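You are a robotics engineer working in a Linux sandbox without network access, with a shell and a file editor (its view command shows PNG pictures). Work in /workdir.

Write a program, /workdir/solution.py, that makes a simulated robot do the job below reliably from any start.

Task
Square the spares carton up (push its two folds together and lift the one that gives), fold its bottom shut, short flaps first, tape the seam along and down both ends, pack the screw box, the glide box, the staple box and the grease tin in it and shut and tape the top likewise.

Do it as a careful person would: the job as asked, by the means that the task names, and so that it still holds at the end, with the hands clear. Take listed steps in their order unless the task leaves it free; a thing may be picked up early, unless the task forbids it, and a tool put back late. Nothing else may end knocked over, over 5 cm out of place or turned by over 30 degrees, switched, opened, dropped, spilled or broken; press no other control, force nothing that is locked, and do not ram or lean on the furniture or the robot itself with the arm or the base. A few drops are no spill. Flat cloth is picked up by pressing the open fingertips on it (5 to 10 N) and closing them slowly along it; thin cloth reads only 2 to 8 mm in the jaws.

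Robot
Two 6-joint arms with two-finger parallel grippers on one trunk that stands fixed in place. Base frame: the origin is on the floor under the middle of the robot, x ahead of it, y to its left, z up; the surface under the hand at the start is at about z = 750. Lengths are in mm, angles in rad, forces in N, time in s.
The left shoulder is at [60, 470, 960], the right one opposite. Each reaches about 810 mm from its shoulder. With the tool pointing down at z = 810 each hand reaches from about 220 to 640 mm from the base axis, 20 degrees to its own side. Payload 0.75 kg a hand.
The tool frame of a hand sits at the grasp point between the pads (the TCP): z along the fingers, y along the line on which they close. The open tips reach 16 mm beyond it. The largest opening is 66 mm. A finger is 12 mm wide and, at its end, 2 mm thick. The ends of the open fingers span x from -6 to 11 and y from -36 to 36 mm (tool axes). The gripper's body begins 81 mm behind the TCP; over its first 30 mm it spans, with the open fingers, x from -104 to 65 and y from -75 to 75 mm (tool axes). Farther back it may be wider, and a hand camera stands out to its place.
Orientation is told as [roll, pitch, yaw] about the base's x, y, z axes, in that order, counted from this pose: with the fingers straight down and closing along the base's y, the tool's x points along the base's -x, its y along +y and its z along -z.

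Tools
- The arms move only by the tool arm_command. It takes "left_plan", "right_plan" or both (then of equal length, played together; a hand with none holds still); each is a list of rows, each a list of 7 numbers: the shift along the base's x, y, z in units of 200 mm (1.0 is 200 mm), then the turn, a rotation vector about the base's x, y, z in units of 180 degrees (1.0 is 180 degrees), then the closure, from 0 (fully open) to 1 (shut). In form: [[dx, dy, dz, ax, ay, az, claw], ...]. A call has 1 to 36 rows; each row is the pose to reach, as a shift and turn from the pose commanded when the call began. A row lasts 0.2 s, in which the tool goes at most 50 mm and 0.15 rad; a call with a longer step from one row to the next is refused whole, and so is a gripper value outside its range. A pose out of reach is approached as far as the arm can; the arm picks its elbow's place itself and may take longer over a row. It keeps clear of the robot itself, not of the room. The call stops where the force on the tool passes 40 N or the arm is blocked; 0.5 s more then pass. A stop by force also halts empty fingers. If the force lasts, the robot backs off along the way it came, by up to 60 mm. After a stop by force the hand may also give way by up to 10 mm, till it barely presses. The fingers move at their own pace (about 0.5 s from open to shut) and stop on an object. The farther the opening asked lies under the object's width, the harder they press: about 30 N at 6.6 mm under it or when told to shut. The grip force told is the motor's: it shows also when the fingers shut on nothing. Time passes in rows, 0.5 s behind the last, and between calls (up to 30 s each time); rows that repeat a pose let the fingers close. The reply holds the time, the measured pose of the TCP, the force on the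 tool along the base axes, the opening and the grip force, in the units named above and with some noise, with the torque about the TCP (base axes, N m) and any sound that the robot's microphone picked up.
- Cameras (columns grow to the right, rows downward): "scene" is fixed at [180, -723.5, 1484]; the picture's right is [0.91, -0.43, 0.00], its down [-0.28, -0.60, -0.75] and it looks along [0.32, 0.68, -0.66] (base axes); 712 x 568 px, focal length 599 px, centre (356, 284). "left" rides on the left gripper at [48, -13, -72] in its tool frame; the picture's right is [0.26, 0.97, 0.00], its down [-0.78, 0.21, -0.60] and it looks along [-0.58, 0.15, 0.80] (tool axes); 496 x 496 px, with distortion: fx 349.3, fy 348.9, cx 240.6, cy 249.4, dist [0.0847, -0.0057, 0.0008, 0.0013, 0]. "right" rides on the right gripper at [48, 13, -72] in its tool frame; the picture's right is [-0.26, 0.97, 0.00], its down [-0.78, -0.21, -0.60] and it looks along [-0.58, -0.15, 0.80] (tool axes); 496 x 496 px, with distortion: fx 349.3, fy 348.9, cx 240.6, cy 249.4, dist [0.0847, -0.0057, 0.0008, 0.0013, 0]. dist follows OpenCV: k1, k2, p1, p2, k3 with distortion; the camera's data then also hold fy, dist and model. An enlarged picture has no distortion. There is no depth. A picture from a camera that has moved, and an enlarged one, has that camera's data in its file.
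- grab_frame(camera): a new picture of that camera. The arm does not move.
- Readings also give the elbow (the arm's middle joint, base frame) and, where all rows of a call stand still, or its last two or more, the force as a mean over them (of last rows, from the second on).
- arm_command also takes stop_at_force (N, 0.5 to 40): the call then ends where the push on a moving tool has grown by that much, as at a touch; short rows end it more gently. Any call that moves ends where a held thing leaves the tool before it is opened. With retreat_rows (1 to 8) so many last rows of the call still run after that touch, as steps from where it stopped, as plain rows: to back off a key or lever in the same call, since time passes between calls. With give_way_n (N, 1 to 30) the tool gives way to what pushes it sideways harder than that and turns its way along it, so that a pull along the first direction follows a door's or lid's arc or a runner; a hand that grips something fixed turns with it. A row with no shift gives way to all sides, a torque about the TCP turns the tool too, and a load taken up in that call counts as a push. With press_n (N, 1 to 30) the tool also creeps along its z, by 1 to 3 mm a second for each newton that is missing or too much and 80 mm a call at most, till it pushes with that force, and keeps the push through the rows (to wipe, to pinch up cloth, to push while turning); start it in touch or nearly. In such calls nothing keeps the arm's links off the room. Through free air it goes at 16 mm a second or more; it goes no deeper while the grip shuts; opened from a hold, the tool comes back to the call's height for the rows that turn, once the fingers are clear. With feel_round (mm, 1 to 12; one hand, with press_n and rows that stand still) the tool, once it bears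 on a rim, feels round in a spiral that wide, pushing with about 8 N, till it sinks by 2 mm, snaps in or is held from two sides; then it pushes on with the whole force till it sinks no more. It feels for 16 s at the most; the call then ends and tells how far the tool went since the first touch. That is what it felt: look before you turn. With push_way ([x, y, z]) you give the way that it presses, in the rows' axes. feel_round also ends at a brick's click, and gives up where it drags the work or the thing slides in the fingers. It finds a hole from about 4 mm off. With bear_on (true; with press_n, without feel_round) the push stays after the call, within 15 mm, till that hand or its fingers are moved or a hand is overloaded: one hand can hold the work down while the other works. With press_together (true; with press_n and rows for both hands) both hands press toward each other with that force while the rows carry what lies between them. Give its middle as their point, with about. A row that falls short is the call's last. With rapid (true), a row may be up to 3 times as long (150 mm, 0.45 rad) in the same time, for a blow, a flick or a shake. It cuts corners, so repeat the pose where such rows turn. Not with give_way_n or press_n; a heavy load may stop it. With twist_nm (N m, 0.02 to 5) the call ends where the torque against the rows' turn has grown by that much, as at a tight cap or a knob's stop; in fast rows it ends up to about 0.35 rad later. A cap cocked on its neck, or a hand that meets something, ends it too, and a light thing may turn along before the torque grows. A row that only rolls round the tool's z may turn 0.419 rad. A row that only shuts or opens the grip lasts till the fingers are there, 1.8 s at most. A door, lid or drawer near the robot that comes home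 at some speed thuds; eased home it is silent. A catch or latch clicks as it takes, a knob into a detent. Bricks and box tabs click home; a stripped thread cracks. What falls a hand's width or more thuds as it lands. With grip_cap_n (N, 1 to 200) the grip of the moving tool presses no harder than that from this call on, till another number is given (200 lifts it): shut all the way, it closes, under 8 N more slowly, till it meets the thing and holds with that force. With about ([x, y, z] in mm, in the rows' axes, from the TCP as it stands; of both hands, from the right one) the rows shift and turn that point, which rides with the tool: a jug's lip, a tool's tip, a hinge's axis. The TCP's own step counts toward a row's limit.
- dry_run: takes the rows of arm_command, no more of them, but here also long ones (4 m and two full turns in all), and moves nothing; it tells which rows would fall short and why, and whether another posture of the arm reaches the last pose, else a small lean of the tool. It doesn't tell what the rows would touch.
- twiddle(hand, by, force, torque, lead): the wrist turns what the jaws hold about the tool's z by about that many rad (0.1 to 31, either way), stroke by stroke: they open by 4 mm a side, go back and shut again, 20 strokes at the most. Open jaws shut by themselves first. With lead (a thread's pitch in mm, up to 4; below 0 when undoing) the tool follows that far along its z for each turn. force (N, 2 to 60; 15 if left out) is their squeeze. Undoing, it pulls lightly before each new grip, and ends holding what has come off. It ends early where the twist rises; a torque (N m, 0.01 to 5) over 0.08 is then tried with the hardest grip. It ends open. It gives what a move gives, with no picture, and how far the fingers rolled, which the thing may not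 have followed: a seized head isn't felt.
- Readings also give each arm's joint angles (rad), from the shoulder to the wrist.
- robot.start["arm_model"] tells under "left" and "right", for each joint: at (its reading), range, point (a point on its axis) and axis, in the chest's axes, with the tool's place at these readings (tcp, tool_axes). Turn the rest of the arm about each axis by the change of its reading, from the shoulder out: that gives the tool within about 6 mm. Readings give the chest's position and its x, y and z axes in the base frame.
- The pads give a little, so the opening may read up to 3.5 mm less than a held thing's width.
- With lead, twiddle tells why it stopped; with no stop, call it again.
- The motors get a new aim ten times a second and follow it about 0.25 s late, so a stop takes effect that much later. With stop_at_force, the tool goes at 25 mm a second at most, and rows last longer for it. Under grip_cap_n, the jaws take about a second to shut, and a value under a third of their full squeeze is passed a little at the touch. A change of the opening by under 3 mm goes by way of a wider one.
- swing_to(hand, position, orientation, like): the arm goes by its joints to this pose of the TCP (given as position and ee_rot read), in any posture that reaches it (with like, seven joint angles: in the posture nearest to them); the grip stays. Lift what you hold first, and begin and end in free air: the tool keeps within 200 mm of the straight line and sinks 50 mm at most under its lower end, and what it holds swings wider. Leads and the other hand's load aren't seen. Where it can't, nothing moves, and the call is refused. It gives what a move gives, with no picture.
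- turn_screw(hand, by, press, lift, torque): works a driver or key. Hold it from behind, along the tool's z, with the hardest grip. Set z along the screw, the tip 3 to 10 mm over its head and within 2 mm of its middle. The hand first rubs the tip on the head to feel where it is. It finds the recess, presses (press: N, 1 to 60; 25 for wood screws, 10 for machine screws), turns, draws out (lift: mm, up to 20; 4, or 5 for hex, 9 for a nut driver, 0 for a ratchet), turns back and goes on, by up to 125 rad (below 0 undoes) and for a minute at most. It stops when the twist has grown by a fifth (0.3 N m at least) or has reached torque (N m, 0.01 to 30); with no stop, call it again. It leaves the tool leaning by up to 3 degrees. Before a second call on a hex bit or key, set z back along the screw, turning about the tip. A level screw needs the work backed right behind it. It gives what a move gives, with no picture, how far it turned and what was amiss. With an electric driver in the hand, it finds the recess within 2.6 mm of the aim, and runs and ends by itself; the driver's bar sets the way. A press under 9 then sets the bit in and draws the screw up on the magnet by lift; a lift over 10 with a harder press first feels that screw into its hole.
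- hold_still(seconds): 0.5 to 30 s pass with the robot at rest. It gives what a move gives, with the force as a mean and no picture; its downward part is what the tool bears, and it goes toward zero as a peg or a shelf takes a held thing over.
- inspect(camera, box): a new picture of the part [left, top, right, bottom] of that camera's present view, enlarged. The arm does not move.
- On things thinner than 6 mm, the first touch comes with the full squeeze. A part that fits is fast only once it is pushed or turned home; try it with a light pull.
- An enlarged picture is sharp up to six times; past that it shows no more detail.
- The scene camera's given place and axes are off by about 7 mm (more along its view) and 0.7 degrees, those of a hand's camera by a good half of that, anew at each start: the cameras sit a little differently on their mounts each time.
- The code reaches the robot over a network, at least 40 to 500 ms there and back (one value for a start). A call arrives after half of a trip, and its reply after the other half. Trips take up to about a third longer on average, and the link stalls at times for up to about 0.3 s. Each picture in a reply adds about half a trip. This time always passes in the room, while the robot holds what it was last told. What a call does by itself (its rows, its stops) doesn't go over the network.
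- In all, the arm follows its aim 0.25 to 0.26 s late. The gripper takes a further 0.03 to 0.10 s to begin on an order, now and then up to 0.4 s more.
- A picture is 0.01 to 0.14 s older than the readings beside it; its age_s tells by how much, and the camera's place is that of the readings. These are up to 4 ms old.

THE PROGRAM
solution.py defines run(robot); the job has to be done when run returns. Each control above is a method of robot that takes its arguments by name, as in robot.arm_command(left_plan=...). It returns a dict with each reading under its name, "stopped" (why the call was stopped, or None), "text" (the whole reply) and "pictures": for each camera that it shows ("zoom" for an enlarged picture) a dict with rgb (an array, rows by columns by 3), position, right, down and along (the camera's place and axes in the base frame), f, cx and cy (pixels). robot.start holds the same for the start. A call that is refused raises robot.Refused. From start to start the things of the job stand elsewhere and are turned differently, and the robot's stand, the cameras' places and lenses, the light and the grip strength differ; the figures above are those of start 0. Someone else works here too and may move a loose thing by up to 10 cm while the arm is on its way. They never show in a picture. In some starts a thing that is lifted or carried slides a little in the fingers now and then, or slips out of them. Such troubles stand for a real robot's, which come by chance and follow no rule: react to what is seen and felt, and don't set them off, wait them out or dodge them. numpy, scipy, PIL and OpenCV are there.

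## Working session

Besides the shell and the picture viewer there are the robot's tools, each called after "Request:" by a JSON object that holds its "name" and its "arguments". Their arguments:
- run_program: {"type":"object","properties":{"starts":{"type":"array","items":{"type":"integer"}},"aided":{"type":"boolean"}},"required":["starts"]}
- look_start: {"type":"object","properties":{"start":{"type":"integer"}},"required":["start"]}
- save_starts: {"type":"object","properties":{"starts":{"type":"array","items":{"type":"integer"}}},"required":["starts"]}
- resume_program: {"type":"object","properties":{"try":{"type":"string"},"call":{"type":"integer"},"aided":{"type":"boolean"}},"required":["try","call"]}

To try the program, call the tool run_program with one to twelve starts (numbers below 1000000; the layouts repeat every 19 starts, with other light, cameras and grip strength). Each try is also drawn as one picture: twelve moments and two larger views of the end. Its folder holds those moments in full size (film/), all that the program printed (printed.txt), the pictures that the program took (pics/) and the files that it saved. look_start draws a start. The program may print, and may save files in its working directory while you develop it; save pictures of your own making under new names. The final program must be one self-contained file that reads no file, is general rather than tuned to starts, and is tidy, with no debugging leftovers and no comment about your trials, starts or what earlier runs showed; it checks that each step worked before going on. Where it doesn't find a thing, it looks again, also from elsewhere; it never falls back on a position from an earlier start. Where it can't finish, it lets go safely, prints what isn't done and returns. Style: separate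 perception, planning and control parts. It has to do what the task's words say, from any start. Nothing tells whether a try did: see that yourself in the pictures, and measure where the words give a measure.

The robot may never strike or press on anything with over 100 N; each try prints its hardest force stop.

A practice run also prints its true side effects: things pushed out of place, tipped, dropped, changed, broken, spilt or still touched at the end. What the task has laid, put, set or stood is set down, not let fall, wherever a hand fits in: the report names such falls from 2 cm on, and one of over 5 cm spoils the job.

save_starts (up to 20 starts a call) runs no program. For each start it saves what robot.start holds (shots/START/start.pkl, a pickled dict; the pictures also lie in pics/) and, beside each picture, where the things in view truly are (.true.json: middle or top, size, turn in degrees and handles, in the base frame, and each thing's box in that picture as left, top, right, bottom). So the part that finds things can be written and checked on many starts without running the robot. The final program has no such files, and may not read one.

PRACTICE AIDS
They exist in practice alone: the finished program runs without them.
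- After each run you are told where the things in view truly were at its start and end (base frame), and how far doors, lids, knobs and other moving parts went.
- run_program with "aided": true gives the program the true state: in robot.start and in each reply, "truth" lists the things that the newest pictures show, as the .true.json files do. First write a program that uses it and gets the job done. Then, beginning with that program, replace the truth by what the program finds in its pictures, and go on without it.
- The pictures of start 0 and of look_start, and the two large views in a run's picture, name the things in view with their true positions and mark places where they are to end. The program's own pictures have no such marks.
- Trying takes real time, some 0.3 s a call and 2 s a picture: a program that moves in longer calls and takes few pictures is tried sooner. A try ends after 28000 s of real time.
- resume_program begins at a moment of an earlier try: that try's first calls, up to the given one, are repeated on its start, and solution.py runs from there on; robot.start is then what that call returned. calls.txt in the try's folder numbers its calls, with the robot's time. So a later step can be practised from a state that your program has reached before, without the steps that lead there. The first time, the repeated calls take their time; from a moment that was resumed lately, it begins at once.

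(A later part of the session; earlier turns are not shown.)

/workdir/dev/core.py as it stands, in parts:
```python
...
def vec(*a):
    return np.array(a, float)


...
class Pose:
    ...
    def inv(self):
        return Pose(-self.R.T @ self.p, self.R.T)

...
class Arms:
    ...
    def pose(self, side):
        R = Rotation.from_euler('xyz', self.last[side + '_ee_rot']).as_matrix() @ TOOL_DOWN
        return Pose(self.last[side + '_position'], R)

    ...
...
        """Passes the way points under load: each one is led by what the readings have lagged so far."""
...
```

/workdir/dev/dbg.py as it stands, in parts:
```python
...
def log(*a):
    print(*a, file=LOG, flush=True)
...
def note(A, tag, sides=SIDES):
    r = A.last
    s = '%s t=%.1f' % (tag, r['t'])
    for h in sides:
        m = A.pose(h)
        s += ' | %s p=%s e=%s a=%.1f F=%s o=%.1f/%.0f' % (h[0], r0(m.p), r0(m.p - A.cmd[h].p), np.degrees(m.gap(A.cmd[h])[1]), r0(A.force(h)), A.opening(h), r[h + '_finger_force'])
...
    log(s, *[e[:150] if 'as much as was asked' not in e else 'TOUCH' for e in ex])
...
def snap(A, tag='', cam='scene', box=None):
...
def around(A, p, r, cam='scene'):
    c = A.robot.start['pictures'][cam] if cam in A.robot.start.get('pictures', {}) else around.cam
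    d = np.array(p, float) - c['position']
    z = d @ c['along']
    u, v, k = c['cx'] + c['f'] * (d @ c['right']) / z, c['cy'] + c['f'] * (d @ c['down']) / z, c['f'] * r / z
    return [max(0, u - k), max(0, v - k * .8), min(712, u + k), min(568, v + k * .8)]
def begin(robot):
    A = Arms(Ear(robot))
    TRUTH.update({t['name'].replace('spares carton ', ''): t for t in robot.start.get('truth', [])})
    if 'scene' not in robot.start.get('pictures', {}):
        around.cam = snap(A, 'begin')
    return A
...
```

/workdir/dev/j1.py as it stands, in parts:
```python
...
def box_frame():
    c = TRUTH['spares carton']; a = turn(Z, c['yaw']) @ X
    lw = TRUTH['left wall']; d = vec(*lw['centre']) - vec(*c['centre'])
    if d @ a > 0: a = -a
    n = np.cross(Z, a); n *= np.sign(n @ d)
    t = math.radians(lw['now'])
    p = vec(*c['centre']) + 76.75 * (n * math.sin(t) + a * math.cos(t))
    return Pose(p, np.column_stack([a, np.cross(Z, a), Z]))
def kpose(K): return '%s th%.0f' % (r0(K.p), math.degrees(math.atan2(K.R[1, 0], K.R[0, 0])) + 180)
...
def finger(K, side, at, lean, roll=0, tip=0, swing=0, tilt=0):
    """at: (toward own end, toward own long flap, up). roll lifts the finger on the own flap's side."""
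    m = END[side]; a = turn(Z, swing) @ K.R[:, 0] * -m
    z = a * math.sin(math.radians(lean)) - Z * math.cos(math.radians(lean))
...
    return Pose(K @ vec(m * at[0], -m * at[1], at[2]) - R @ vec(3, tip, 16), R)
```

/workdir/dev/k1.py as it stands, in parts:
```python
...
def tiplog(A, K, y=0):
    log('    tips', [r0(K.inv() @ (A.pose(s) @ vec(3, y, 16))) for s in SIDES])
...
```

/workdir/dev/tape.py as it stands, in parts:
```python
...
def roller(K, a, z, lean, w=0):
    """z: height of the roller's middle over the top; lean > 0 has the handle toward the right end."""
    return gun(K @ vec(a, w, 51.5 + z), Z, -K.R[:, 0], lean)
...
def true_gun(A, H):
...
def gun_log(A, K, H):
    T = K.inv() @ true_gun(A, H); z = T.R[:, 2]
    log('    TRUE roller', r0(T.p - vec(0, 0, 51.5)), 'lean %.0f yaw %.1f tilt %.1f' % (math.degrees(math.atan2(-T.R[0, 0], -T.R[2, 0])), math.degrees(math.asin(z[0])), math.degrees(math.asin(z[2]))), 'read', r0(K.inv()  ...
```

```bash
cd /workdir; cat dev/core.py; cat dev/kin.py; cat dev/dbg.py
```

```text
import math
import numpy as np
import cv2
from scipy.spatial.transform import Rotation

X, Y, Z = np.eye(3)
TABLE = 750.0
TOOL_DOWN = np.diag([-1.0, 1.0, -1.0])
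SIDES = ('left', 'right')


def vec(*a):
    return np.array(a, float)


def unit(v):
    return np.asarray(v, float) / np.linalg.norm(v)


def turn(axis, degrees):
    return Rotation.from_rotvec(unit(axis) * math.radians(degrees)).as_matrix()


def rotvec(R):
    return Rotation.from_matrix(R).as_rotvec()


def aim(z, y):
    """Tool axes with the fingers along z that close as nearly along y as they can."""
    z = unit(z)
    x = unit(np.cross(y, z))
    return np.column_stack([x, np.cross(z, x), z])


class Pose:
    def __init__(self, p=(0, 0, 0), R=np.eye(3)):
        self.p, self.R = np.array(p, float), np.array(R, float)

    def __matmul__(self, other):
        if isinstance(other, Pose):
            return Pose(self.p + self.R @ other.p, self.R @ other.R)
        return np.asarray(other, float) @ self.R.T + self.p

    def __add__(self, shift):
        return Pose(self.p + shift, self.R)

    def __sub__(self, shift):
        return Pose(self.p - shift, self.R)

    def inv(self):
        return Pose(-self.R.T @ self.p, self.R.T)

    def turned(self, axis, degrees, about):
        Q = turn(axis, degrees)
        return Pose(about + Q @ (self.p - about), Q @ self.R)

    def toward(self, other, s):
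        Q = Rotation.from_rotvec(s * rotvec(other.R @ self.R.T)).as_matrix()
        return Pose(self.p + s * (other.p - self.p), Q @ self.R)

    def gap(self, other):
        return np.linalg.norm(other.p - self.p), np.linalg.norm(rotvec(other.R @ self.R.T))


def tips_at(point, R):
    """The tool pose that has the middle of the fingertips at this point."""
    return Pose(np.asarray(point, float) - 16 * R[:, 2], R)


class Arms:
    """Keeps the commanded poses and turns way points into rows."""

    def __init__(self, robot):
        self.robot = robot
        self.last = robot.start
        self.cmd = {s: self.pose(s) for s in SIDES}
        self.lead = {s: np.zeros(6) for s in SIDES}
        self.claw = {s: 0.0 if self.last[s + '_opening'] > 60 else 1.0 for s in SIDES}

    def pose(self, side):
        R = Rotation.from_euler('xyz', self.last[side + '_ee_rot']).as_matrix() @ TOOL_DOWN
        return Pose(self.last[side + '_position'], R)

    def opening(self, side):
        return self.last[side + '_opening']

    def force(self, side):
        return np.array(self.last.get(side + '_mean force', self.last[side + '_ft_force']))

    def joints(self, side):
        return np.array(self.last[side + '_joint angles'])

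    def swing(self, side, pose, like=None):
        angles = Rotation.from_matrix(pose.R @ TOOL_DOWN).as_euler('xyz')
        extra = {} if like is None else {'like': [float(q) for q in like]}
        self.last = self.robot.swing_to(hand=side, position=pose.p.tolist(), orientation=angles.tolist(), **extra)
        self.cmd[side] = self.pose(side) if self.last['stopped'] else pose
        return not self.last['stopped']

    def move(self, left=None, right=None, step=35.0, twist=0.12, claw=None, hold=0, **options):
        """Both hands pass their way points together. Returns False where the call was stopped."""
        ways = {s: [w] if isinstance(w, Pose) else list(w) for s, w in zip(SIDES, (left, right)) if w is not None}
        self.claw.update(claw or {})
        self.lead.update({s: np.zeros(6) for s in ways})
        for s in claw or {}:
            ways.setdefault(s, [self.cmd[s]])
        count = max(len(w) for w in ways.values())
        ways = {s: [self.cmd[s]] + w + w[-1:] * (count - len(w)) for s, w in ways.items()}
        rows = {s: [] for s in ways}
        for i in range(count):
            gaps = [w[i].gap(w[i + 1]) for w in ways.values()]
            n = max(1, math.ceil(max(max(d / step, a / twist) for d, a in gaps)))
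            for s, w in ways.items():
                rows[s] += [w[i].toward(w[i + 1], (k + 1) / n) for k in range(n)]
        for r in rows.values():
            r += r[-1:] * hold
        total, at = len(next(iter(rows.values()))), 0
        while at < total:
            n = min(36, total - at)
            for s, r in rows.items():
                n = next((k for k in range(1, n) if self.cmd[s].gap(r[at + k])[1] > 2.9), n)
            plans = {s + '_plan': [self._row(s, q) for q in r[at:at + n]] for s, r in rows.items()}
            self.last = self.robot.arm_command(**plans, **options)
            at += n
            short = any('out of reach' in key for key in self.last)
            for s, r in rows.items():
                self.cmd[s] = self.pose(s) if self.last['stopped'] or short else r[at - 1]
            if self.last['stopped'] or short:
                return False
        return True

    def _row(self, side, pose):
        base = self.cmd[side]
        return [*((pose.p - base.p) / 200).tolist(), *(rotvec(pose.R @ base.R.T) / math.pi).tolist(), self.claw[side]]

    def go(self, side, way, **options):
        return self.move(**{side: way}, **options)

    def grip(self, side, closure, **options):
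        return self.move(claw={side: closure}, **options)

    def settle(self, side, pose, tol=1.0, tries=4, axes=(1, 1, 1)):
        """Leads the command past the joints' friction until the reading is at the pose."""
        for _ in range(tries):
            now = self.pose(side)
            miss, twist = (pose.p - now.p) * axes, rotvec(pose.R @ now.R.T)
            if np.linalg.norm(miss) < tol:
                break
            cmd = self.cmd[side]
            if not self.go(side, Pose(cmd.p + miss, Rotation.from_rotvec(0.7 * twist).as_matrix() @ cmd.R), step=8, hold=1):
                break

    def track(self, left=None, right=None, gain=0.9, most=45.0, again=0, tol=2.0, free=None, **options):
        """Passes the way points under load: each one is led by what the readings have lagged so far."""
        ways = {s: [w] if isinstance(w, Pose) else list(w) for s, w in zip(SIDES, (left, right)) if w is not None}
        count = len(next(iter(ways.values())))
        lead = {s: self.lead[s] for s in ways}
        for i in range(count + again):
            aims = {s: w[min(i, count - 1)] for s, w in ways.items()}
            if not self.move(**{s: Pose(q.p + lead[s][:3], Rotation.from_rotvec(lead[s][3:]).as_matrix() @ q.R)
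                                for s, q in aims.items()}, **options):
                return False
            worst = 0
            for s, q in aims.items():
                now = self.pose(s)
                miss = q.p - now.p
                if free is not None:
                    miss -= free * (miss @ free)
                new = lead[s] + gain * np.r_[miss, 0.7 * rotvec(q.R @ now.R.T)]
                new[:3] *= min(1, most / np.linalg.norm(new[:3]))
                new[3:] *= min(1, 0.15 / np.linalg.norm(new[3:]))
                self.lead[s], lead[s], worst = new, new, max(worst, np.linalg.norm(miss))
            if i >= count - 1 and worst < tol:
                break
        return True


SHOULDER = {'left': vec(60, 470, 960), 'right': vec(60, -470, 960)}
UPPER_ARM, FOREARM, HAND = math.hypot(59.5, 300), 300.0, 199.7
JOINT_RANGE = np.array([[-3.05, 3.05], [-1.815, 1.22], [-9, 9], [0.035, 3.1], [-3.05, 3.05], [-1.83, 2.2], [-3.05, 3.05]])


def stretch(side, pose):
    return np.linalg.norm(pose.p - HAND * pose.R[:, 2] - SHOULDER[side])


def posture(side, pose, flipped=False):
    """The joint angles that give this pose with the elbow up, or None where it is out of reach."""
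    w = pose.p - HAND * pose.R[:, 2] - SHOULDER[side]
    d = np.linalg.norm(w)
    if d >= UPPER_ARM + FOREARM:
        return None
    bearing, rise = math.atan2(w[1], w[0]), math.asin(w[2] / d)
    upper = rise + math.acos((UPPER_ARM ** 2 + d * d - FOREARM ** 2) / (2 * UPPER_ARM * d))
    fore = math.acos((FOREARM ** 2 + d * d - UPPER_ARM ** 2) / (2 * FOREARM * d)) - rise
    lean = math.atan2(300, 59.5) - upper
    link = Rotation.from_euler('ZY', [bearing, fore]).as_matrix()
    W = link.T @ np.column_stack([pose.R[:, 2], pose.R[:, 1], -pose.R[:, 0]])
    s = -1 if flipped else 1
    roll, pitch = math.atan2(s * W[1, 0], -s * W[2, 0]), s * math.acos(np.clip(W[0, 0], -1, 1))
    spin = math.atan2(s * W[0, 1], s * W[0, 2])
    m = -1 if side == 'left' else 1
    return vec(m * bearing, lean, 0, fore - lean + math.pi / 2, m * roll, pitch, m * spin)


def leeway(q):
    """How far the nearest joint is from its stop, in rad."""
    return -9.0 if q is None else float(np.min(np.minimum(q - JOINT_RANGE[:, 0], JOINT_RANGE[:, 1] - q)))


def forward(side, q):
    m = -1 if side == 'left' else 1
    base = Rotation.from_euler('ZY', [m * q[0], q[1]])
    fore = base * Rotation.from_euler('y', q[3] - math.pi / 2)
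    L = (fore * Rotation.from_euler('XYX', [m * q[4], q[5], m * q[6]])).as_matrix()
    wrist = SHOULDER[side] + base.apply([59.5, 0, 300]) + fore.apply([FOREARM, 0, 0])
    return Pose(wrist + HAND * L[:, 0], np.column_stack([-L[:, 2], L[:, 1], L[:, 0]]))


def within_reach(side, pose, most=600.0):
    arm = pose.p - HAND * pose.R[:, 2] - SHOULDER[side]
    return pose - arm * max(0, 1 - most / np.linalg.norm(arm))


def by_joints(side, start, end, n=12):
    """Way points on a straight line whose turns are those of an even run of the joints."""
    a, b = (posture(side, within_reach(side, pose)) for pose in (start, end))
    return [Pose(start.p + s * (end.p - start.p), forward(side, a + s * (b - a)).R) for s in np.linspace(0, 1, n + 1)[1:]]

LOG = open('log.txt', 'w')
def log(*a):
    print(*a, file=LOG, flush=True)
def r1(v):
    return np.round(np.asarray(v, float), 1).tolist()
def r0(v):
    return ','.join('%d' % round(x) for x in v)
def note(A, tag, sides=SIDES):
    r = A.last
    s = '%s t=%.1f' % (tag, r['t'])
    for h in sides:
        m = A.pose(h)
        s += ' | %s p=%s e=%s a=%.1f F=%s o=%.1f/%.0f' % (h[0], r0(m.p), r0(m.p - A.cmd[h].p), np.degrees(m.gap(A.cmd[h])[1]), r0(A.force(h)), A.opening(h), r[h + '_finger_force'])
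    ex = [l for l in r['text'].split('\n') if not l.startswith(("heard", "t:", "left_", 'right_', 'chest', 'left joints', 'right joints', 'stops so'))]
    log(s, *[e[:150] if 'as much as was asked' not in e else 'TOUCH' for e in ex])
TRUTH = {}
def snap(A, tag='', cam='scene', box=None):
    r = A.robot.grab_frame(camera=cam) if box is None else A.robot.inspect(camera=cam, box=[int(b) for b in box])
    pic = r['pictures'][cam if box is None else 'zoom']
    snap.n = getattr(snap, 'n', 0) + 1
    cv2.imwrite('v%02d_%s.jpg' % (snap.n, tag), pic['rgb'][:, :, ::-1], [1, 92])
    now = {t['name'].replace('spares carton ', ''): t for t in r.get('truth', [])}
    TRUTH.update(now)
    s = ' '.join('%s=%.0f' % (''.join(w[0] for w in n.split()), t['now']) for n, t in sorted(now.items()) if 'now' in t and (abs(t['now']) > 4 and 'flap' in n or n == 'left wall'))
    for n in ('spares carton', 'red tape gun'):
        if n in now: s += ' | %s %s y%d t%s' % (n[-3:], r0(now[n]['centre']), now[n]['yaw'], now[n]['tilt'])
    log('  snap', snap.n, tag, s)
    return pic
def around(A, p, r, cam='scene'):
    c = A.robot.start['pictures'][cam] if cam in A.robot.start.get('pictures', {}) else around.cam
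    d = np.array(p, float) - c['position']
    z = d @ c['along']
    u, v, k = c['cx'] + c['f'] * (d @ c['right']) / z, c['cy'] + c['f'] * (d @ c['down']) / z, c['f'] * r / z
    return [max(0, u - k), max(0, v - k * .8), min(712, u + k), min(568, v + k * .8)]
def begin(robot):
    A = Arms(Ear(robot))
    TRUTH.update({t['name'].replace('spares carton ', ''): t for t in robot.start.get('truth', [])})
    if 'scene' not in robot.start.get('pictures', {}):
        around.cam = snap(A, 'begin')
    return A
class Ear:
    def __init__(self, robot): self.r = robot; self.start = robot.start; self.Refused = robot.Refused
    def __getattr__(self, name):
        f = getattr(self.r, name)
        def call(**k):
            out = f(**k)
            for l in out['text'].split('\n'):
                if l.startswith('heard'): log('      ~', '%.1f' % out['t'], l)
            if out.get('stopped'): log('      ! stopped', str(out['stopped'])[:90])
            return out
        return call
```

```bash
cd /workdir; cat dev/j1.py dev/k1.py dev/k3.py dev/tape.py dev/k5.py dev/k6.py; cat b.sh v.sh
```

```text
def heading(theta, x, y, z):
    return Pose((x, y, z), turn(Z, theta - 180))
def box_frame():
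    c = TRUTH['spares carton']; a = turn(Z, c['yaw']) @ X
    lw = TRUTH['left wall']; d = vec(*lw['centre']) - vec(*c['centre'])
    if d @ a > 0: a = -a
    n = np.cross(Z, a); n *= np.sign(n @ d)
    t = math.radians(lw['now'])
    p = vec(*c['centre']) + 76.75 * (n * math.sin(t) + a * math.cos(t))
    return Pose(p, np.column_stack([a, np.cross(Z, a), Z]))
def kpose(K): return '%s th%.0f' % (r0(K.p), math.degrees(math.atan2(K.R[1, 0], K.R[0, 0])) + 180)
END = {'left': -1, 'right': 1}
def clasp(K, side, gap, psi=0, lam=35):
    a = -K.R[:, 0] * END[side]
    e = K.R @ vec(0, math.sin(math.radians(psi)), math.cos(math.radians(psi)))
    z = a * math.cos(math.radians(lam)) - e * math.sin(math.radians(lam))
    return tips_at(K.p - a * gap, aim(z, np.cross(e, a)))
def finger(K, side, at, lean, roll=0, tip=0, swing=0, tilt=0):
    """at: (toward own end, toward own long flap, up). roll lifts the finger on the own flap's side."""
    m = END[side]; a = turn(Z, swing) @ K.R[:, 0] * -m
    z = a * math.sin(math.radians(lean)) - Z * math.cos(math.radians(lean))
    R = aim(z, np.cross(Z, a)) @ turn(Z, roll) @ turn(Y, -tilt)
    return Pose(K @ vec(m * at[0], -m * at[1], at[2]) - R @ vec(3, tip, 16), R)
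def pair(A, ws, **o):
    return A.move([w[0] for w in ws], [w[1] for w in ws], **o)
def reach_both(A, l, r, **o):
    return A.move(by_joints('left', A.cmd['left'], l), by_joints('right', A.cmd['right'], r), **o)
def tiplog(A, K, y=0):
    log('    tips', [r0(K.inv() @ (A.pose(s) @ vec(3, y, 16))) for s in SIDES])
def adjust(A, K, W, lam=55):
    P = lambda K, g, up=0: [clasp(K, s, g, 0, lam) + up * Z for s in SIDES]
    box = around(A, K.p + vec(0, 0, 20), 260)
    reach_both(A, *P(K, 165, 110), claw={'left': 0, 'right': 0})
    pair(A, [P(K, 140, 8)], hold=1); note(A, 'near'); tiplog(A, K)
    pair(A, [P(K, 108, 8)], step=10, hold=1); note(A, 'sq'); tiplog(A, K)
    pair(A, [P(K, 108, 40)] + [P(K.toward(W, s), 108, 40) for s in np.linspace(0, 1, 7)[1:]], step=15, twist=.06, hold=1); note(A, 'moved'); tiplog(A, W); snap(A, 'moved', box=box)
    pair(A, [P(W, 108, 2)], step=8, hold=1); note(A, 'down'); tiplog(A, W)
    pair(A, [P(W, 145, 2), P(W, 155, 80)], step=12, hold=1); snap(A, 'off', box=box); log(kpose(box_frame()), 'want', kpose(W))
def both(A, ws, **o):
    return A.track([w[0] for w in ws], [w[1] for w in ws], **o)
def shorts(A, K, box):
    F = lambda a, z, lean, tip=33, tilt=12: [finger(K, s, (a, -16, z), lean, 90, tip, 0, tilt) for s in SIDES]
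    return F
def fold_shorts(A, K, box):
    F = shorts(A, K, box)
    reach_both(A, *F(150, 150, 32), claw={'left': 0, 'right': 0})
    both(A, [F(135, 108, 30), F(100, 106, 28), F(70, 92, 24), F(66, 60, 18), F(66, 8, 15)], step=14); note(A, 'short'); tiplog(A, K, 33); snap(A, 'short', box=box)
    A.move(*F(107, 0, 14, 0), step=8, claw={'left': .72, 'right': .72}, hold=3); note(A, 'pinch'); tiplog(A, K); snap(A, 'pinch', box=box)
    A.move(*F(72, 25, 15), step=10, claw={'left': 0, 'right': 0})
    pair(A, [F(72, 75, 24), F(85, 150, 34)], step=30); snap(A, 'up', box=box)
def arc(K, b, r=62):
    return [finger(K, s, (-6 + max(b, 0) / 6, 77 - r * math.sin(math.radians(b)), 50 + r * math.cos(math.radians(b))), 50) for s in SIDES]
def fold_longs(A, K, box):
    reach_both(A, *[p + 60 * Z for p in arc(K, -26)], claw={'left': 1, 'right': 1})
    both(A, [arc(K, -22)], again=1); note(A, 'pre')
    for b in (20, 50, 80, 108):
        pair(A, [arc(K, b - 15), arc(K, b)], step=8, hold=1); note(A, 'in'); tiplog(A, K); snap(A, 'in', box=box)
    pair(A, [[finger(K, s, (25, 30, 130), 50) for s in SIDES]], step=20, hold=1)
def gun(p, n, d, phi):
    c, s = math.cos(math.radians(phi)), math.sin(math.radians(phi))
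    Xg = -n * c + d * s; Yg = -n * s - d * c
    return Pose(p, np.column_stack([Xg, Yg, np.cross(Xg, Yg)]))
def grip_b(s): return Pose((-200, 33, -4), turn(Y, -s) @ turn(Z, 180) @ TOOL_DOWN)
def roller(K, a, z, lean, w=0):
    """z: height of the roller's middle over the top; lean > 0 has the handle toward the right end."""
    return gun(K @ vec(a, w, 51.5 + z), Z, -K.R[:, 0], lean)
def reach(A, side, pose, **o):
    return A.go(side, by_joints(side, A.cmd[side], pose), **o)
def gun_true(A, K, H):
    g = TRUTH['red tape gun']; G = A.pose('right') @ H.inv()
    c, h = G.inv() @ vec(*g['centre']) - vec(-141.5, 50.5, 0), G.inv() @ vec(*g['handles'][0]) - vec(-234.5, 33, 0)
    log('    read roller', r0(K.inv() @ G.p - vec(0, 0, 51.5)), 'true~', r0(K.inv() @ (G @ (c + (c - h) * 1.5)) - vec(0, 0, 51.5)), 'centre', r0(c), 'handle', r0(h), 'M', r1(A.last['right_moment']))
def hold_seam(A, K):
    reach(A, 'left', finger(K, 'left', (25, 0, 135), 44), claw={'left': 0})
    A.track(left=[finger(K, 'left', (25, 0, z), 44) for z in (120, 80, 55)], step=12, free=Z)
    A.go('left', A.cmd['left'] - 32 * Z, step=10, hold=1); note(A, 'hold', ['left']); tiplog(A, K)
def take_gun(A, G):
    P = G @ grip_b(8)
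    reach(A, 'right', P + 120 * Z, claw={'right': 0})
    A.track(right=[P + 45 * Z, P + 15 * Z, P], step=12, again=1)
    A.grip('right', 1, hold=5, grip_cap_n=12); note(A, 'grip', ['right'])
    C = A.cmd['right']; nose = G @ vec(0, 0, -29)
    A.go('right', [Pose(C.turned(G.R[:, 1], d, nose).p, C.R) for d in (15, 30, 45)] + [Pose(C.turned(G.R[:, 1], 45, nose).p + 50 * Z, C.R)], step=15, hold=3); note(A, 'droop', ['right'])
    A.grip('right', 1, hold=3, grip_cap_n=200); note(A, 'firm', ['right'])
def true_gun(A, H):
    from scipy.optimize import least_squares
    g = TRUTH['red tape gun']; G = A.pose('right') @ H.inv()
    def make(x): return Pose(G.p + x[:3], Rotation.from_rotvec(x[3:] / 100).as_matrix() @ G.R)
    def res(x):
        T = make(x); yaw = math.radians(g['yaw'])
        return np.r_[T @ vec(-141.5, 50.5, 0) - g['centre'], T @ vec(-234.5, 33, 0) - g['handles'][0], math.degrees(math.acos(T.R[2, 2])) - g['tilt'],
                     57 * (T.R[1, 0] * math.cos(yaw) - T.R[0, 0] * math.sin(yaw)), x[3:] * .03]
    return make(least_squares(res, np.zeros(6)).x)
def gun_log(A, K, H):
    T = K.inv() @ true_gun(A, H); z = T.R[:, 2]
    log('    TRUE roller', r0(T.p - vec(0, 0, 51.5)), 'lean %.0f yaw %.1f tilt %.1f' % (math.degrees(math.atan2(-T.R[0, 0], -T.R[2, 0])), math.degrees(math.asin(z[0])), math.degrees(math.asin(z[2]))), 'read', r0(K.inv() @ (A.pose('right') @ H.inv()).p - vec(0, 0, 51.5)))
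def run(robot):
    A = begin(robot); A.claw = {'left': 1, 'right': 1}
    K = box_frame(); log(kpose(K)); box = around(A, K.p + vec(0, 0, 50), 200)
    H = Pose((-3, -2, -8)) @ grip_b(50); u = K.R[:, 0]
    W = lambda *k: roller(K, *k) @ H
    reach(A, 'right', W(160, 20, 28))
    hold_seam(A, K); snap(A, 'hold', box=box); gun_true(A, K, H); snap(A, 'cam', 'left')
    def go(ws, free=None, pic=True, **o):
        ok = A.track(right=[W(*w) for w in ws], free=free, step=10, **o); note(A, 'go', ['right'])
        if pic: snap(A, 'go', box=box); gun_true(A, K, H)
        assert ok
    go([(150, -20, 35), (140, -55, 35)], again=1)
    go([(120, -55, 35), (105, -55, 35)], u)
    go([(105, -35, 35), (105, -12, 35)], u)
    go([(112, 8, 35), (105, 20, 32)], u)
    snap(A, 'cam', 'left')
    go([(90, 5, 28)], Z, pic=False)
    go([(70, -5, 20), (45, -5, 12), (25, -5, 8)], Z)
    snap(A, 'cam', 'left')
    A.go('left', [A.pose('left') + 30 * Z, finger(K, 'left', (75, 45, 100), 45, 0, 0, -40), finger(K, 'left', (70, 60, 75), 45, 0, 0, -60)], claw={'left': 1})
    A.track(left=[finger(K, 'left', (70, 60, z), 45, 0, 0, -60) for z in (70, 55)], step=12, free=Z)
    A.go('left', A.cmd['left'] - 32 * Z, step=10, hold=1); note(A, 'hold', ['left']); tiplog(A, K); snap(A, 'side', box=box)
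    go([(0, -5, 0), (-30, -5, -10), (-60, -5, -20), (-90, -5, -30)], Z)
    go([(-112, -3, -42), (-122, -10, -48)], Z)
    go([(-112, -22, -48), (-105, -35, -48)], u)
    go([(-105, -58, -48)], u)
    go([(-110, -58, -32), (-125, -50, -15)], u)
    go([(-155, -20, -15), (-150, 50, -5)])
def run(robot):
    A = begin(robot); A.claw = {'left': 0, 'right': 1}
    K = box_frame(); log(kpose(K)); box = around(A, K.p + vec(0, 0, 50), 200)
    H = Pose((-3, -2, -8)) @ grip_b(50); u = K.R[:, 0]
    def go(ws, free=None, pic=True, fix=False, **o):
        nonlocal H
        ok = A.track(right=[roller(K, *w) @ H for w in ws], free=free, step=10, **o); note(A, str(ws[-1]), ['right'])
        snap(A, 'go', box=box); gun_log(A, K, H)
        if fix: H = true_gun(A, H).inv() @ A.pose('right')
        assert ok
    go([(150, -20, 38), (142, -55, 38)], again=1, fix=True)
    go([(142, -55, 38)], again=2)
    go([(115, -55, 38)], u)
    go([(105, -50, 38)], u)
    go([(95, -40, 38)], u)
    go([(95, -25, 38)], u)
    go([(100, -10, 38)], u)
    go([(112, 8, 35), (108, 20, 32)], u)
    snap(A, 'cam', 'left')
    go([(90, 3, 28)], Z)
    go([(70, -8, 22)], Z)
    go([(45, -8, 15)], Z)
    go([(25, -8, 10)], Z)
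    snap(A, 'cam', 'left')
#!/bin/bash
cd /workdir; cat dev/core.py dev/kin.py dev/dbg.py "$@" > solution.py; python3 -m py_compile solution.py
#!/bin/bash
# v.sh cols height [glob] : log and sheet of the last run
cd /workdir; d=${D:-$(ls -d runs/* | tail -1)}; echo $d; cat $d/log.txt | cut -c1-${W:-330}; tail -n 8 $d/printed.txt | cut -c1-300
rm -f view/a.png; f=$(ls $d/${3:-v*}.jpg 2>/dev/null); [ -n "$f" ] && python3 sheet.py ${1:-4} ${2:-380} $f; date
```

```bash
cd /workdir; ./v.sh 4 330; cat dev/e8.py dev/e9.py dev/sq.py; cat off.py sheet.py
```

```text
runs/047_start16
  snap 1 begin bbf=89 fbf=90 lbf=94 lw=89 rbf=92 | ton 332,-194,874 y-43 t90 | gun 580,-332,1052 y155 t85
386,-139,874 th137
(142, -55, 38) t=267.2 | r p=607,-331,1011 e=-1,1,-16 a=1.8 F=24,0,-3 o=22.0/32
  snap 2 go bbf=89 fbf=90 lbf=94 lw=89 rbf=92 | ton 332,-194,874 y-43 t90 | gun 577,-325,951 y145 t90
    TRUE roller 138,-24,-50 lean 40 yaw 8.3 tilt 0.2 read 142,-3,-54
(142, -55, 38) t=270.8 | r p=609,-332,1012 e=-1,0,-13 a=1.0 F=20,-2,-4 o=22.0/32
  snap 3 go bbf=89 fbf=90 lbf=94 lw=89 rbf=92 | ton 332,-194,874 y-43 t90 | gun 583,-322,952 y137 t91
    TRUE roller 142,0,-54 lean 38 yaw 1.2 tilt -1.0 read 143,0,-55
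(115, -55, 38) t=273.1 | r p=592,-321,1012 e=2,-8,-12 a=1.2 F=20,-3,-5 o=22.0/32
  snap 4 go bbf=89 fbf=90 lbf=94 lw=89 rbf=92 | ton 332,-194,874 y-43 t90 | gun 567,-312,951 y136 t91
    TRUE roller 125,-2,-58 lean 37 yaw 0.5 tilt -0.9 read 126,-2,-57
(105, -50, 38) t=275.2 | r p=590,-319,1015 e=6,-15,-14 a=2.0 F=19,-2,-5 o=22.2/32
  snap 5 go bbf=89 fbf=90 lbf=94 lw=89 rbf=92 | ton 332,-193,874 y-43 t90 | gun 566,-310,953 y136 t90
    TRUE roller 126,1,-59 lean 35 yaw -1.2 tilt -0.1 read 124,-2,-56
(95, -40, 38) t=277.2 | r p=586,-314,1022 e=7,-19,-18 a=2.6 F=6,-4,-11 o=22.3/32
  snap 6 go bbf=89 fbf=90 lbf=94 lw=89 rbf=92 | ton 332,-193,874 y-43 t90 | gun 563,-307,960 y136 t90
    TRUE roller 125,0,-57 lean 33 yaw -1.0 tilt 0.0 read 117,-1,-48
      ~ 279.4 heard: rip
(95, -25, 38) t=279.4 | r p=587,-312,1043 e=6,-19,-16 a=2.7 F=3,-3,-10 o=22.3/32
  snap 7 go bbf=89 fbf=90 lbf=94 lw=89 rbf=92 | ton 332,-193,874 y-43 t90 | gun 564,-305,982 y136 t90
    TRUE roller 124,2,-35 lean 33 yaw -1.0 tilt 0.0 read 114,0,-25
(100, -10, 38) t=281.5 | r p=589,-311,1065 e=4,-15,-8 a=2.7 F=-7,-2,-10 o=22.3/33
  snap 8 go bbf=89 fbf=90 lbf=94 lw=89 rbf=92 | ton 332,-193,874 y-43 t90 | gun 566,-305,1003 y136 t90
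    TRUE roller 127,4,-15 lean 32 yaw -0.9 tilt 0.0 read 114,2,-2
(108, 20, 32) t=285.1 | r p=578,-293,1099 e=2,2,-12 a=1.4 F=21,0,0 o=22.7/32
  snap 9 go bbf=89 fbf=90 lbf=94 lw=89 rbf=92 | ton 332,-193,874 y-43 t90 | gun 557,-292,1034 y139 t89
    TRUE roller 117,3,9 lean 29 yaw 0.2 tilt 1.0 read 103,2,22
  snap 10 cam bbf=89 fbf=90 lbf=94 lw=89 rbf=92 | ton 332,-193,874 y-43 t90 | gun 557,-292,1034 y139 t89
      ~ 288.3 heard: rip
(90, 3, 28) t=288.3 | r p=558,-292,1107 e=8,-12,1 a=1.5 F=16,-3,6 o=22.7/33
  snap 11 go bbf=89 fbf=90 lbf=94 lw=89 rbf=92 | ton 332,-193,874 y-43 t90 | gun 543,-293,1040 y134 t90
    TRUE roller 120,0,3 lean 22 yaw -3.0 tilt -0.1 read 105,0,15
(70, -8, 22) t=291.2 | r p=534,-272,1123 e=18,-31,16 a=4.9 F=16,-6,12 o=22.7/33
  snap 12 go bbf=89 fbf=90 lbf=94 lw=89 rbf=92 | ton 332,-193,874 y-43 t90 | gun 528,-280,1055 y130 t91
    TRUE roller 118,0,4 lean 14 yaw -2.4 tilt -1.1 read 103,2,13
(45, -8, 15) t=294.2 | r p=498,-223,1136 e=25,-33,18 a=9.0 F=14,-7,12 o=23.8/32
  snap 13 go bbf=90 fbf=90 lbf=94 lw=90 rbf=92 | ton 325,-188,874 y-43 t90 | gun 501,-244,1071 y-176 t90
    TRUE roller 104,0,4 lean 1 yaw 1.8 tilt 0.2 read 75,4,13
(25, -8, 10) t=296.9 | r p=460,-185,1137 e=22,-23,12 a=7.4 F=17,-2,7 o=24.1/34
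  snap 14 go bbf=90 fbf=90 lbf=94 lw=90 rbf=92 | ton 285,-162,874 y-41 t90 | gun 464,-209,1072 y-126 t87
    TRUE roller 55,-9,5 lean -0 yaw 4.1 tilt 3.0 read 20,2,15
  snap 15 cam bbf=90 fbf=90 lbf=94 lw=90 rbf=92 | ton 285,-162,874 y-41 t90 | gun 463,-209,1072 y-126 t87
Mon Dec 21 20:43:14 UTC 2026
def square(A):
    C = frame()
    u, v = C.R[:, 0], C.R[:, 1]
    box = around(A, C @ vec(20, 0, 60), 290)
    eL, eR = vec(3, -2, 16), vec(3, -33, 16)
    def L(a, z, t=30):
        Q = turn(v, -t) @ aim(-Z, -u); return Pose(C @ vec(a, 0, z) - Q @ eL, Q)
    def R(a, z, t=18):
        Q = turn(v, t) @ aim(-Z, -u); return Pose(C @ vec(a, 0, z) - Q @ eR, Q)
    tip = lambda: np.array([C.inv() @ (A.pose('left') @ eL), C.inv() @ (A.pose('right') @ eR)])
    A.move([L(-124, 150), L(-124, 30)], [R(274, 150), R(274, 30)], hold=1, claw={'left': 1})
    A.move(L(-124, -12), R(274, -12), step=8, hold=2)
    zl, zr = tip()[:, 2]; log('floor', r1(tip())); zl -= 2; z0 = vec(0, 0, 1) * [[zl], [zr]]
    hl, hr = 4, 9.3
    A.move(L(-124, 14), R(274, 20), step=10)
    for a, b in ((-114, 264), (-109, 259)):
        for k in range(3):
            l, r = tip(); dl, dr = C.R @ (vec(a, 0, zl + hl) - l), C.R @ (vec(b, 0, zr + hr) - r)
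            if max(abs(dl[2]), abs(dr[2])) < .7 and max(abs(dl[1]), abs(dr[1])) < 2: break
            A.move(A.cmd['left'] + dl, A.cmd['right'] + dr, step=5, hold=1)
    log(r1(tip() - z0))
    A.move(A.cmd['left'] + 38 * u - 18 * v, A.cmd['right'] - 44 * u - 6 * v, step=4, hold=1); note(A, 'push'); log(r1(tip() - z0))
    A.go('right', A.cmd['right'] + 60 * Z - 4 * u, step=4, hold=2); snap(A, 'lift', box=box); log(r1(tip() - z0))
    if TRUTH['left wall']['now'] < 6: return
    def corner(d, push, rise, lean=18):
        t = math.radians(d); return R(112 + 150 * math.cos(t) - push, zr + 150 * math.sin(t) + rise, lean)
    ds = np.linspace(35, 75, 5)
    A.move([L(-102, zl + 3, 30 + (d - 35) / 8) for d in ds], [corner(d, 8, 7 - (d - 35) / 8, 18 - (d - 35) / 5) for d in ds], step=10, hold=1); note(A, '75'); snap(A, '75', box=box); log(r1(tip() - z0))
    A.go('right', corner(78, 8, -16, 9), step=10, hold=1); note(A, 'press'); log(r1(tip() - z0))
    A.go('left', [L(-130, 40, 35), L(-260, 230, 35)]); snap(A, 'loff', box=box)
    for top in (110, 135):
        A.go('right', [corner(d, 4, -16 + max(0, d - 110) * .2, 9) for d in np.linspace(top - 25, top, 4)], step=10, hold=2); note(A, str(top), ['right']); snap(A, str(top), box=box); log(r1(tip() - z0))
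    A.go('right', [corner(d, 0, 10 + (135 - d), 9) for d in np.linspace(135, 90, 5)], step=12, hold=4); snap(A, 'rel', box=box)
    return True
def both(A, L, R, tol=1.5, tries=3):
    for _ in range(tries):
        ms = {s: p.p - A.pose(s).p for s, p in zip(SIDES, (L, R))}
        if max(np.linalg.norm(m) for m in ms.values()) < tol: break
        A.move(A.cmd['left'] + ms['left'], A.cmd['right'] + ms['right'], step=8, hold=1)
def stand(A):
    C = frame(); u, v = C.R[:, 0], C.R[:, 1]
    K = Pose(C @ vec(75 * math.cos(math.radians(TRUTH['left wall']['now'])), 0, 80), C.R)
    box = around(A, K.p + vec(0, 0, 50), 260)
    P = lambda K, g, psi: [clasp(K, s, g, psi, 35, -1) for s in SIDES]
    l, r = P(K, 165, -45)
    A.move(by_joints('left', A.cmd['left'], l + 130 * Z) + [l], by_joints('right', A.cmd['right'], r + 130 * Z) + [r], hold=1, claw={'left': 0, 'right': 0}); note(A, 'pre')
    both(A, l, r); snap(A, 'pre', box=box)
    ol, orr = A.cmd['left'].p - l.p, A.cmd['right'].p - r.p
    def go(*ks, **o):
        w = [P(*k) for k in ks]
        A.move([a + ol for a, b in w], [b + orr for a, b in w], **o)
        log('  ', [r1(ks[-1][0].inv() @ (A.pose(s) @ vec(0, 0, 16))) for s in SIDES])
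    go((K, 97, -45), step=10, hold=1); note(A, 'sq'); snap(A, 'sq', box=box)
    ol[2] = orr[2] = 0
    M = Pose((390, -110, 925), C.R)
    go((K + 50 * Z, 97, -45), step=15, hold=1); note(A, 'lift'); snap(A, 'lift', box=box)
    go(*[((K + 50 * Z).toward(M, min(1, 2 * s)), 97, -45 + 90 * s) for s in np.linspace(0, 1, 13)[1:]], hold=1); note(A, 'turned'); snap(A, 'turned', box=box)
    go((M - 58 * Z, 97, 45), step=10, hold=1); note(A, 'down'); snap(A, 'down', box=box)
    go((M - 58 * Z, 150, 45), step=10, hold=4); note(A, 'off')
    A.move(A.cmd['left'] + vec(-60, 100, 100), A.cmd['right'] + vec(-60, -100, 100)); snap(A, 'end', box=box)
    log(TRUTH['spares carton'], TRUTH['inside'] if 'inside' in TRUTH else '')
def run(robot):
    A = begin(robot)
    if square(A): stand(A)
def both(A, L, R, tol=1.5, tries=3):
    for _ in range(tries):
        ms = {s: p.p - A.pose(s).p for s, p in zip(SIDES, (L, R))}
        if max(np.linalg.norm(m) for m in ms.values()) < tol: break
        A.move(A.cmd['left'] + ms['left'], A.cmd['right'] + ms['right'], step=8, hold=1)
def stand(A):
    C = frame(); u, v = C.R[:, 0], C.R[:, 1]
    K = Pose(C @ vec(75 * math.cos(math.radians(TRUTH['left wall']['now'])), 0, 80), C.R)
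    box = around(A, K.p + vec(0, 0, 50), 240)
    P = lambda K, g, psi: [clasp(K, s, g, psi, 35, -1) for s in SIDES]
    l, r = P(K, 165, -45)
    A.move(by_joints('left', A.cmd['left'], l + 130 * Z) + [l], by_joints('right', A.cmd['right'], r + 130 * Z) + [r], hold=1, claw={'left': 0, 'right': 0}); note(A, 'pre')
    def go(*ks, **o):
        w = [P(*k) for k in ks]
        A.move([a for a, b in w], [b for a, b in w], **o)
        log('  ', [r1(ks[-1][0].inv() @ (A.pose(s) @ vec(0, 0, 16))) for s in SIDES])
    go((K, 122, -45), step=10, hold=1); note(A, 'near'); snap(A, 'L', 'left'); snap(A, 'R', 'right')
    G = 108
    go((K, G, -45), step=10, hold=1); note(A, 'sq'); snap(A, 'L', 'left'); snap(A, 'R', 'right')
    M = Pose((390, -110, 925), C.R)
    go((K + 60 * Z, G, -45), step=15, hold=1); note(A, 'lift'); snap(A, 'lift', box=box)
    for k in range(3):
        go(*[((K + 60 * Z).toward(M, min(1, 2 * s)), G, -45 + 90 * s) for s in np.linspace(k / 3, (k + 1) / 3, 5)[1:]], hold=1); note(A, 'turned'); snap(A, 'turned', box=box)
    snap(A, 'L', 'left'); snap(A, 'R', 'right')
    go((M - 58 * Z, G, 45), step=10, hold=1); note(A, 'down'); snap(A, 'down', box=box)
    go((M - 58 * Z, 150, 45), step=10, hold=4); note(A, 'off')
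    A.move(A.cmd['left'] + vec(-60, 100, 100), A.cmd['right'] + vec(-60, -100, 100)); snap(A, 'end', box=box)
    log(TRUTH['spares carton'], TRUTH['inside'] if 'inside' in TRUTH else '')
def run(robot):
    A = begin(robot); A.claw['left'] = 1
    stand(A)
def clasp(K, side, gap, psi, lam=40, flip=1):
    """K: x along the carton (to the right), z up at psi=0."""
    a = K.R[:, 0] * (1 if side == 'left' else -1)
    e = K.R @ vec(0, math.sin(math.radians(psi)), math.cos(math.radians(psi)))
    z = a * math.cos(math.radians(lam)) - e * math.sin(math.radians(lam))
    R = aim(z, np.cross(e, a) * flip)
    return tips_at(K.p - a * gap, R)
import numpy as np
exec(open('/workdir/dev/core.py').read()); exec(open('/workdir/dev/kin.py').read())
np.set_printoptions(precision=2,suppress=True,linewidth=200)
import json
def loadpic(path):
    c=json.load(open(path+'.json')); c={k:(np.array(v) if isinstance(v,list) else v) for k,v in c.items()}
    c['rgb']=cv2.imread(path+'.png')[:,:,::-1]; return c
def proj(c,P):
    P=np.asarray(P,float)-c['position']; d=P@c['along']; x,y=(P@c['right'])/d,(P@c['down'])/d
    if c.get('dist') is not None:
        k1,k2,p1,p2,k3=c['dist']; r=x*x+y*y; g=1+k1*r+k2*r*r
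        x,y=x*g+2*p1*x*y+p2*(r+2*x*x),y*g+p1*(r+2*y*y)+2*p2*x*y
    return c['cx']+c['f']*x,c['cy']+c.get('fy',c['f'])*y
def plan(c,z,x,y,s,grid=20,g=.7):
    # x to the right, y up
    a,b=np.meshgrid(np.arange(x[0],x[1],s),np.arange(y[1],y[0],-s))
    u,v=proj(c,np.dstack([a,b,a*0+z])); im=cv2.remap(c['rgb'],u.astype('f4'),v.astype('f4'),2)
    im=(255*(im/255.)**g).astype('u1'); o=im.copy()
    for k in range(int(x[0]//grid+1)*grid,int(x[1]),grid):
        j=int((k-x[0])/s); cv2.line(o,(j,0),(j,9999),(0,255,255)); cv2.putText(im,str(k),(j+2,12),0,.4,(0,255,0))
    for k in range(int(y[0]//grid+1)*grid,int(y[1]),grid):
        j=int((y[1]-k)/s); cv2.line(o,(0,j),(9999,j),(0,255,255)); cv2.putText(im,str(k),(2,j-2),0,.4,(0,255,0))
    return cv2.addWeighted(im,.75,o,.25,0)
exec(open('/workdir/dev/gunlib.py').read())
def trace(side, ways, show=True, n=8):
    q0=None; worst=9; fast=0
    for i,(a,b) in enumerate(zip(ways[:1]+ways[:-1],ways)):
        for s in np.linspace(0,1,n+1)[1:]:
            P=a.toward(b,s); q=posture(side,P)
            if q is None:
                if show: print(i,'out of reach',round(stretch(side,P)))
                worst=-9; q0=None; break
            if q0 is not None:
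                q[[4,6]]=q0[[4,6]]+(q[[4,6]]-q0[[4,6]]+np.pi)%(2*np.pi)-np.pi
                fast=max(fast,np.abs(q-q0).max())
            q0=q; worst=min(worst,leeway(q))
        else:
            if show: print(i,P.p.round(),round(stretch(side,P)),q)
    return worst,fast
import sys
from PIL import Image, ImageDraw
def sheet(files,out,cols=3,h=500):
    ims=[Image.open(f).convert('RGB') for f in files]
    ims=[i.resize((int(i.width*h/i.height),h),Image.LANCZOS) for i in ims]
    rows=[ims[i:i+cols] for i in range(0,len(ims),cols)]
    W=max(sum(i.width for i in r) for r in rows)
    S=Image.new('RGB',(W,h*len(rows)))
    k=0
    for j,r in enumerate(rows):
        x=0
        for i in r:
            S.paste(i,(x,j*h)); ImageDraw.Draw(S).text((x+3,j*h+3),files[k].split('/')[-1],fill=(0,255,0)); x+=i.width;k+=1
    S.save(out)
if __name__=='__main__':
    sheet(sys.argv[3:],'/workdir/view/a.png',int(sys.argv[1]),int(sys.argv[2]))
```

View /workdir/view/a.png

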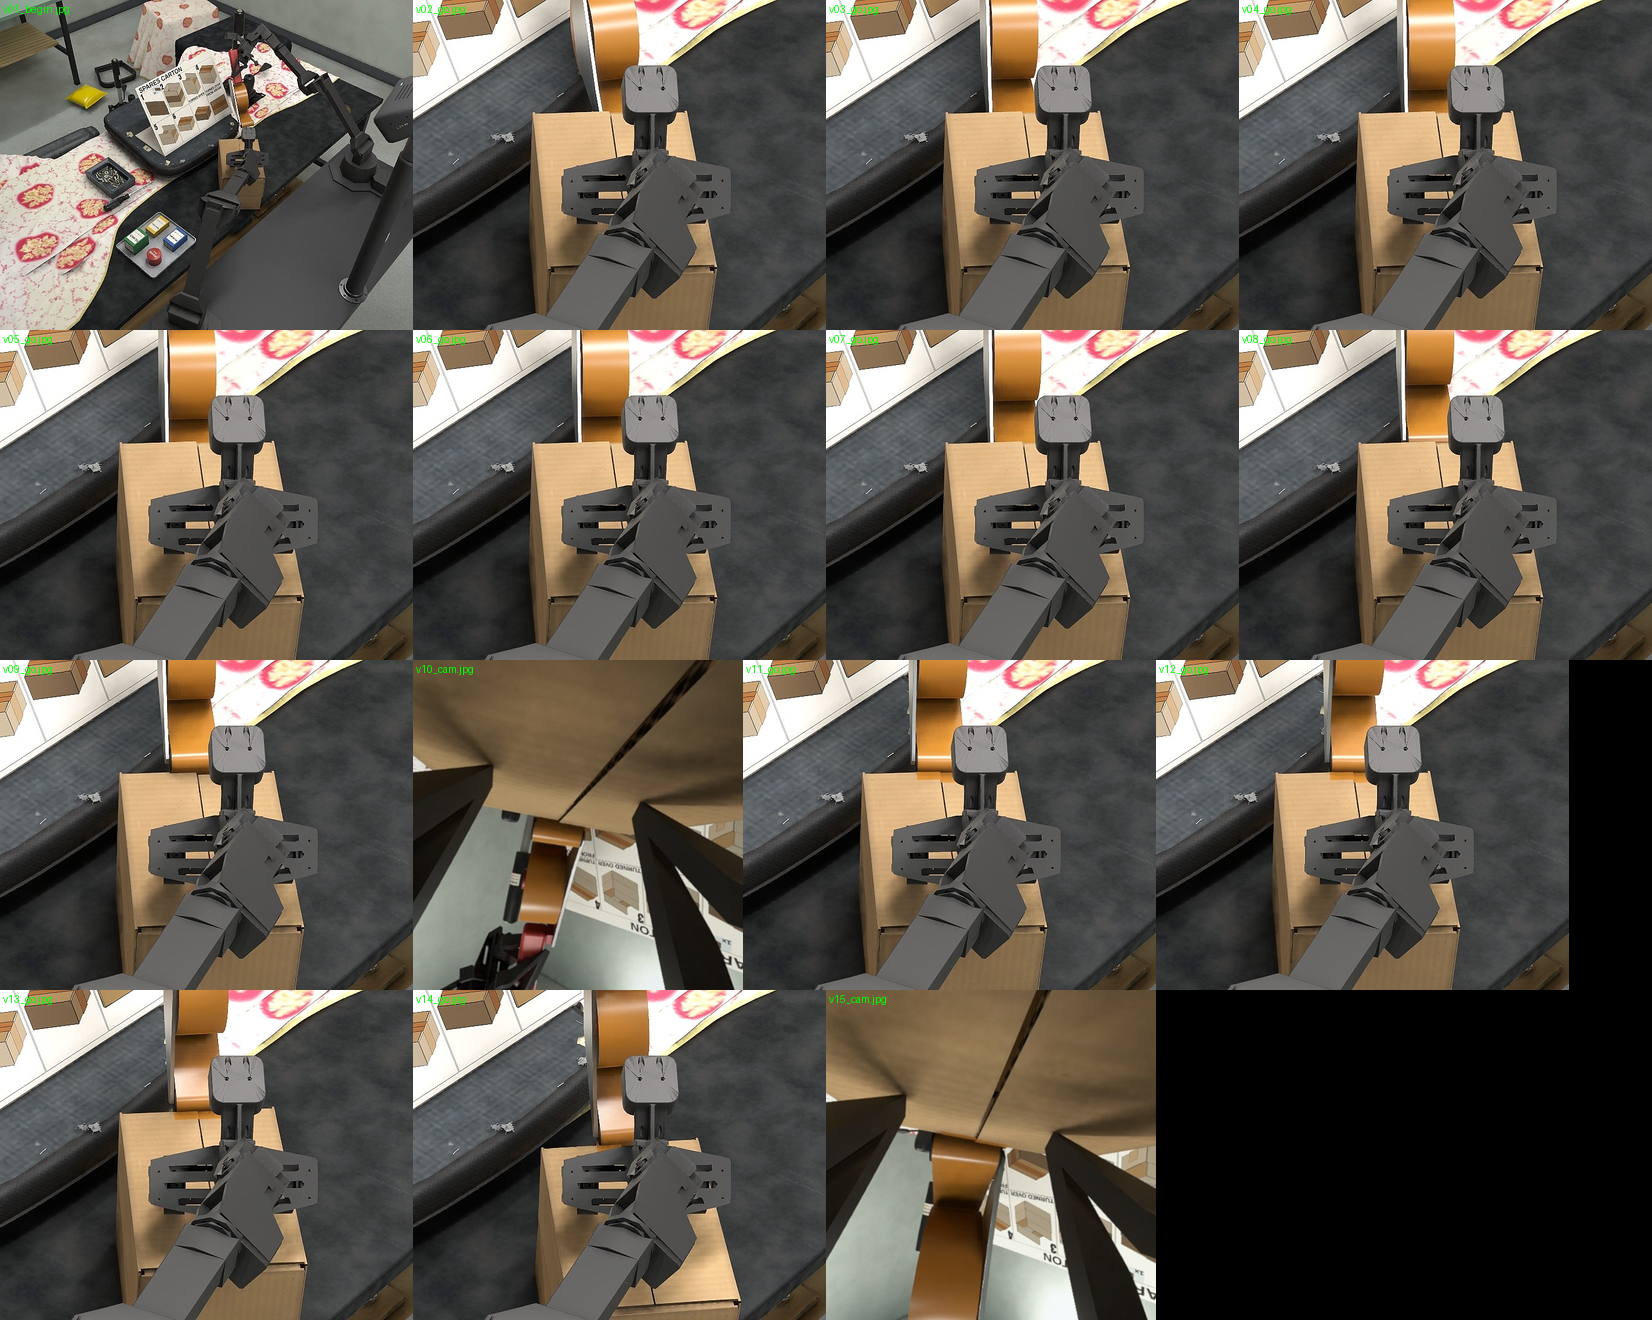

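```bash
cd /workdir; cat > dev/k7.py <<'EOF'
def run(robot):
    A = begin(robot); A.claw = {'left': 0, 'right': 1}
    K = box_frame(); log(kpose(K)); box = around(A, K.p + vec(0, 0, 30), 220)
    H = Pose((-3, -2, -8)) @ grip_b(50); u = K.R[:, 0]
    def go(ws, free=None, pic=True, fix=False, **o):
        nonlocal H
        ok = A.track(right=[roller(K, *w) @ H for w in ws], free=free, step=10, **o); note(A, str(ws[-1]), ['right'])
        if pic: snap(A, 'go', box=box); gun_log(A, K, H)
        if fix: H = true_gun(A, H).inv() @ A.pose('right')
        assert ok
    go([(150, -20, 38), (142, -58, 38)], again=1, fix=True)
    go([(142, -60, 38)], again=2, pic=False)
    go([(115, -60, 38), (95, -60, 38)], u)
    go([(95, -40, 38), (95, -15, 38), (100, 5, 38)], u)
    go([(112, 22, 35), (108, 38, 32)], u)
    go([(88, 36, 28)], again=1)
    go([(88, 5, 25), (85, -12, 25)], Z)
    snap(A, 'cam', 'left')
    go([(70, -12, 20), (45, -12, 12), (25, -12, 8)], Z)
    snap(A, 'cam', 'left')
    A.go('left', [A.pose('left') + 30 * Z, finger(K, 'left', (75, 45, 100), 45, 0, 0, -40), finger(K, 'left', (70, 60, 75), 45, 0, 0, -60)], claw={'left': 1})
    A.track(left=[finger(K, 'left', (70, 60, z), 45, 0, 0, -60) for z in (70, 55)], step=12, free=Z)
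    A.go('left', A.cmd['left'] - 32 * Z, step=10, hold=1); note(A, 'hold', ['left']); tiplog(A, K); snap(A, 'side', box=box)
    go([(0, -12, 0), (-30, -12, -10), (-60, -12, -20), (-90, -12, -30)], Z)
    go([(-112, -8, -42), (-122, -10, -48)], Z)
    go([(-112, -22, -48), (-100, -35, -48)], u)
    go([(-98, -62, -48)], u)
    go([(-105, -62, -32), (-125, -55, -15)], u)
    go([(-155, -20, -15), (-150, 50, -5)])
EOF
./b.sh dev/j1.py dev/k1.py dev/tape.py dev/k7.py
```

```text
(no output)
```

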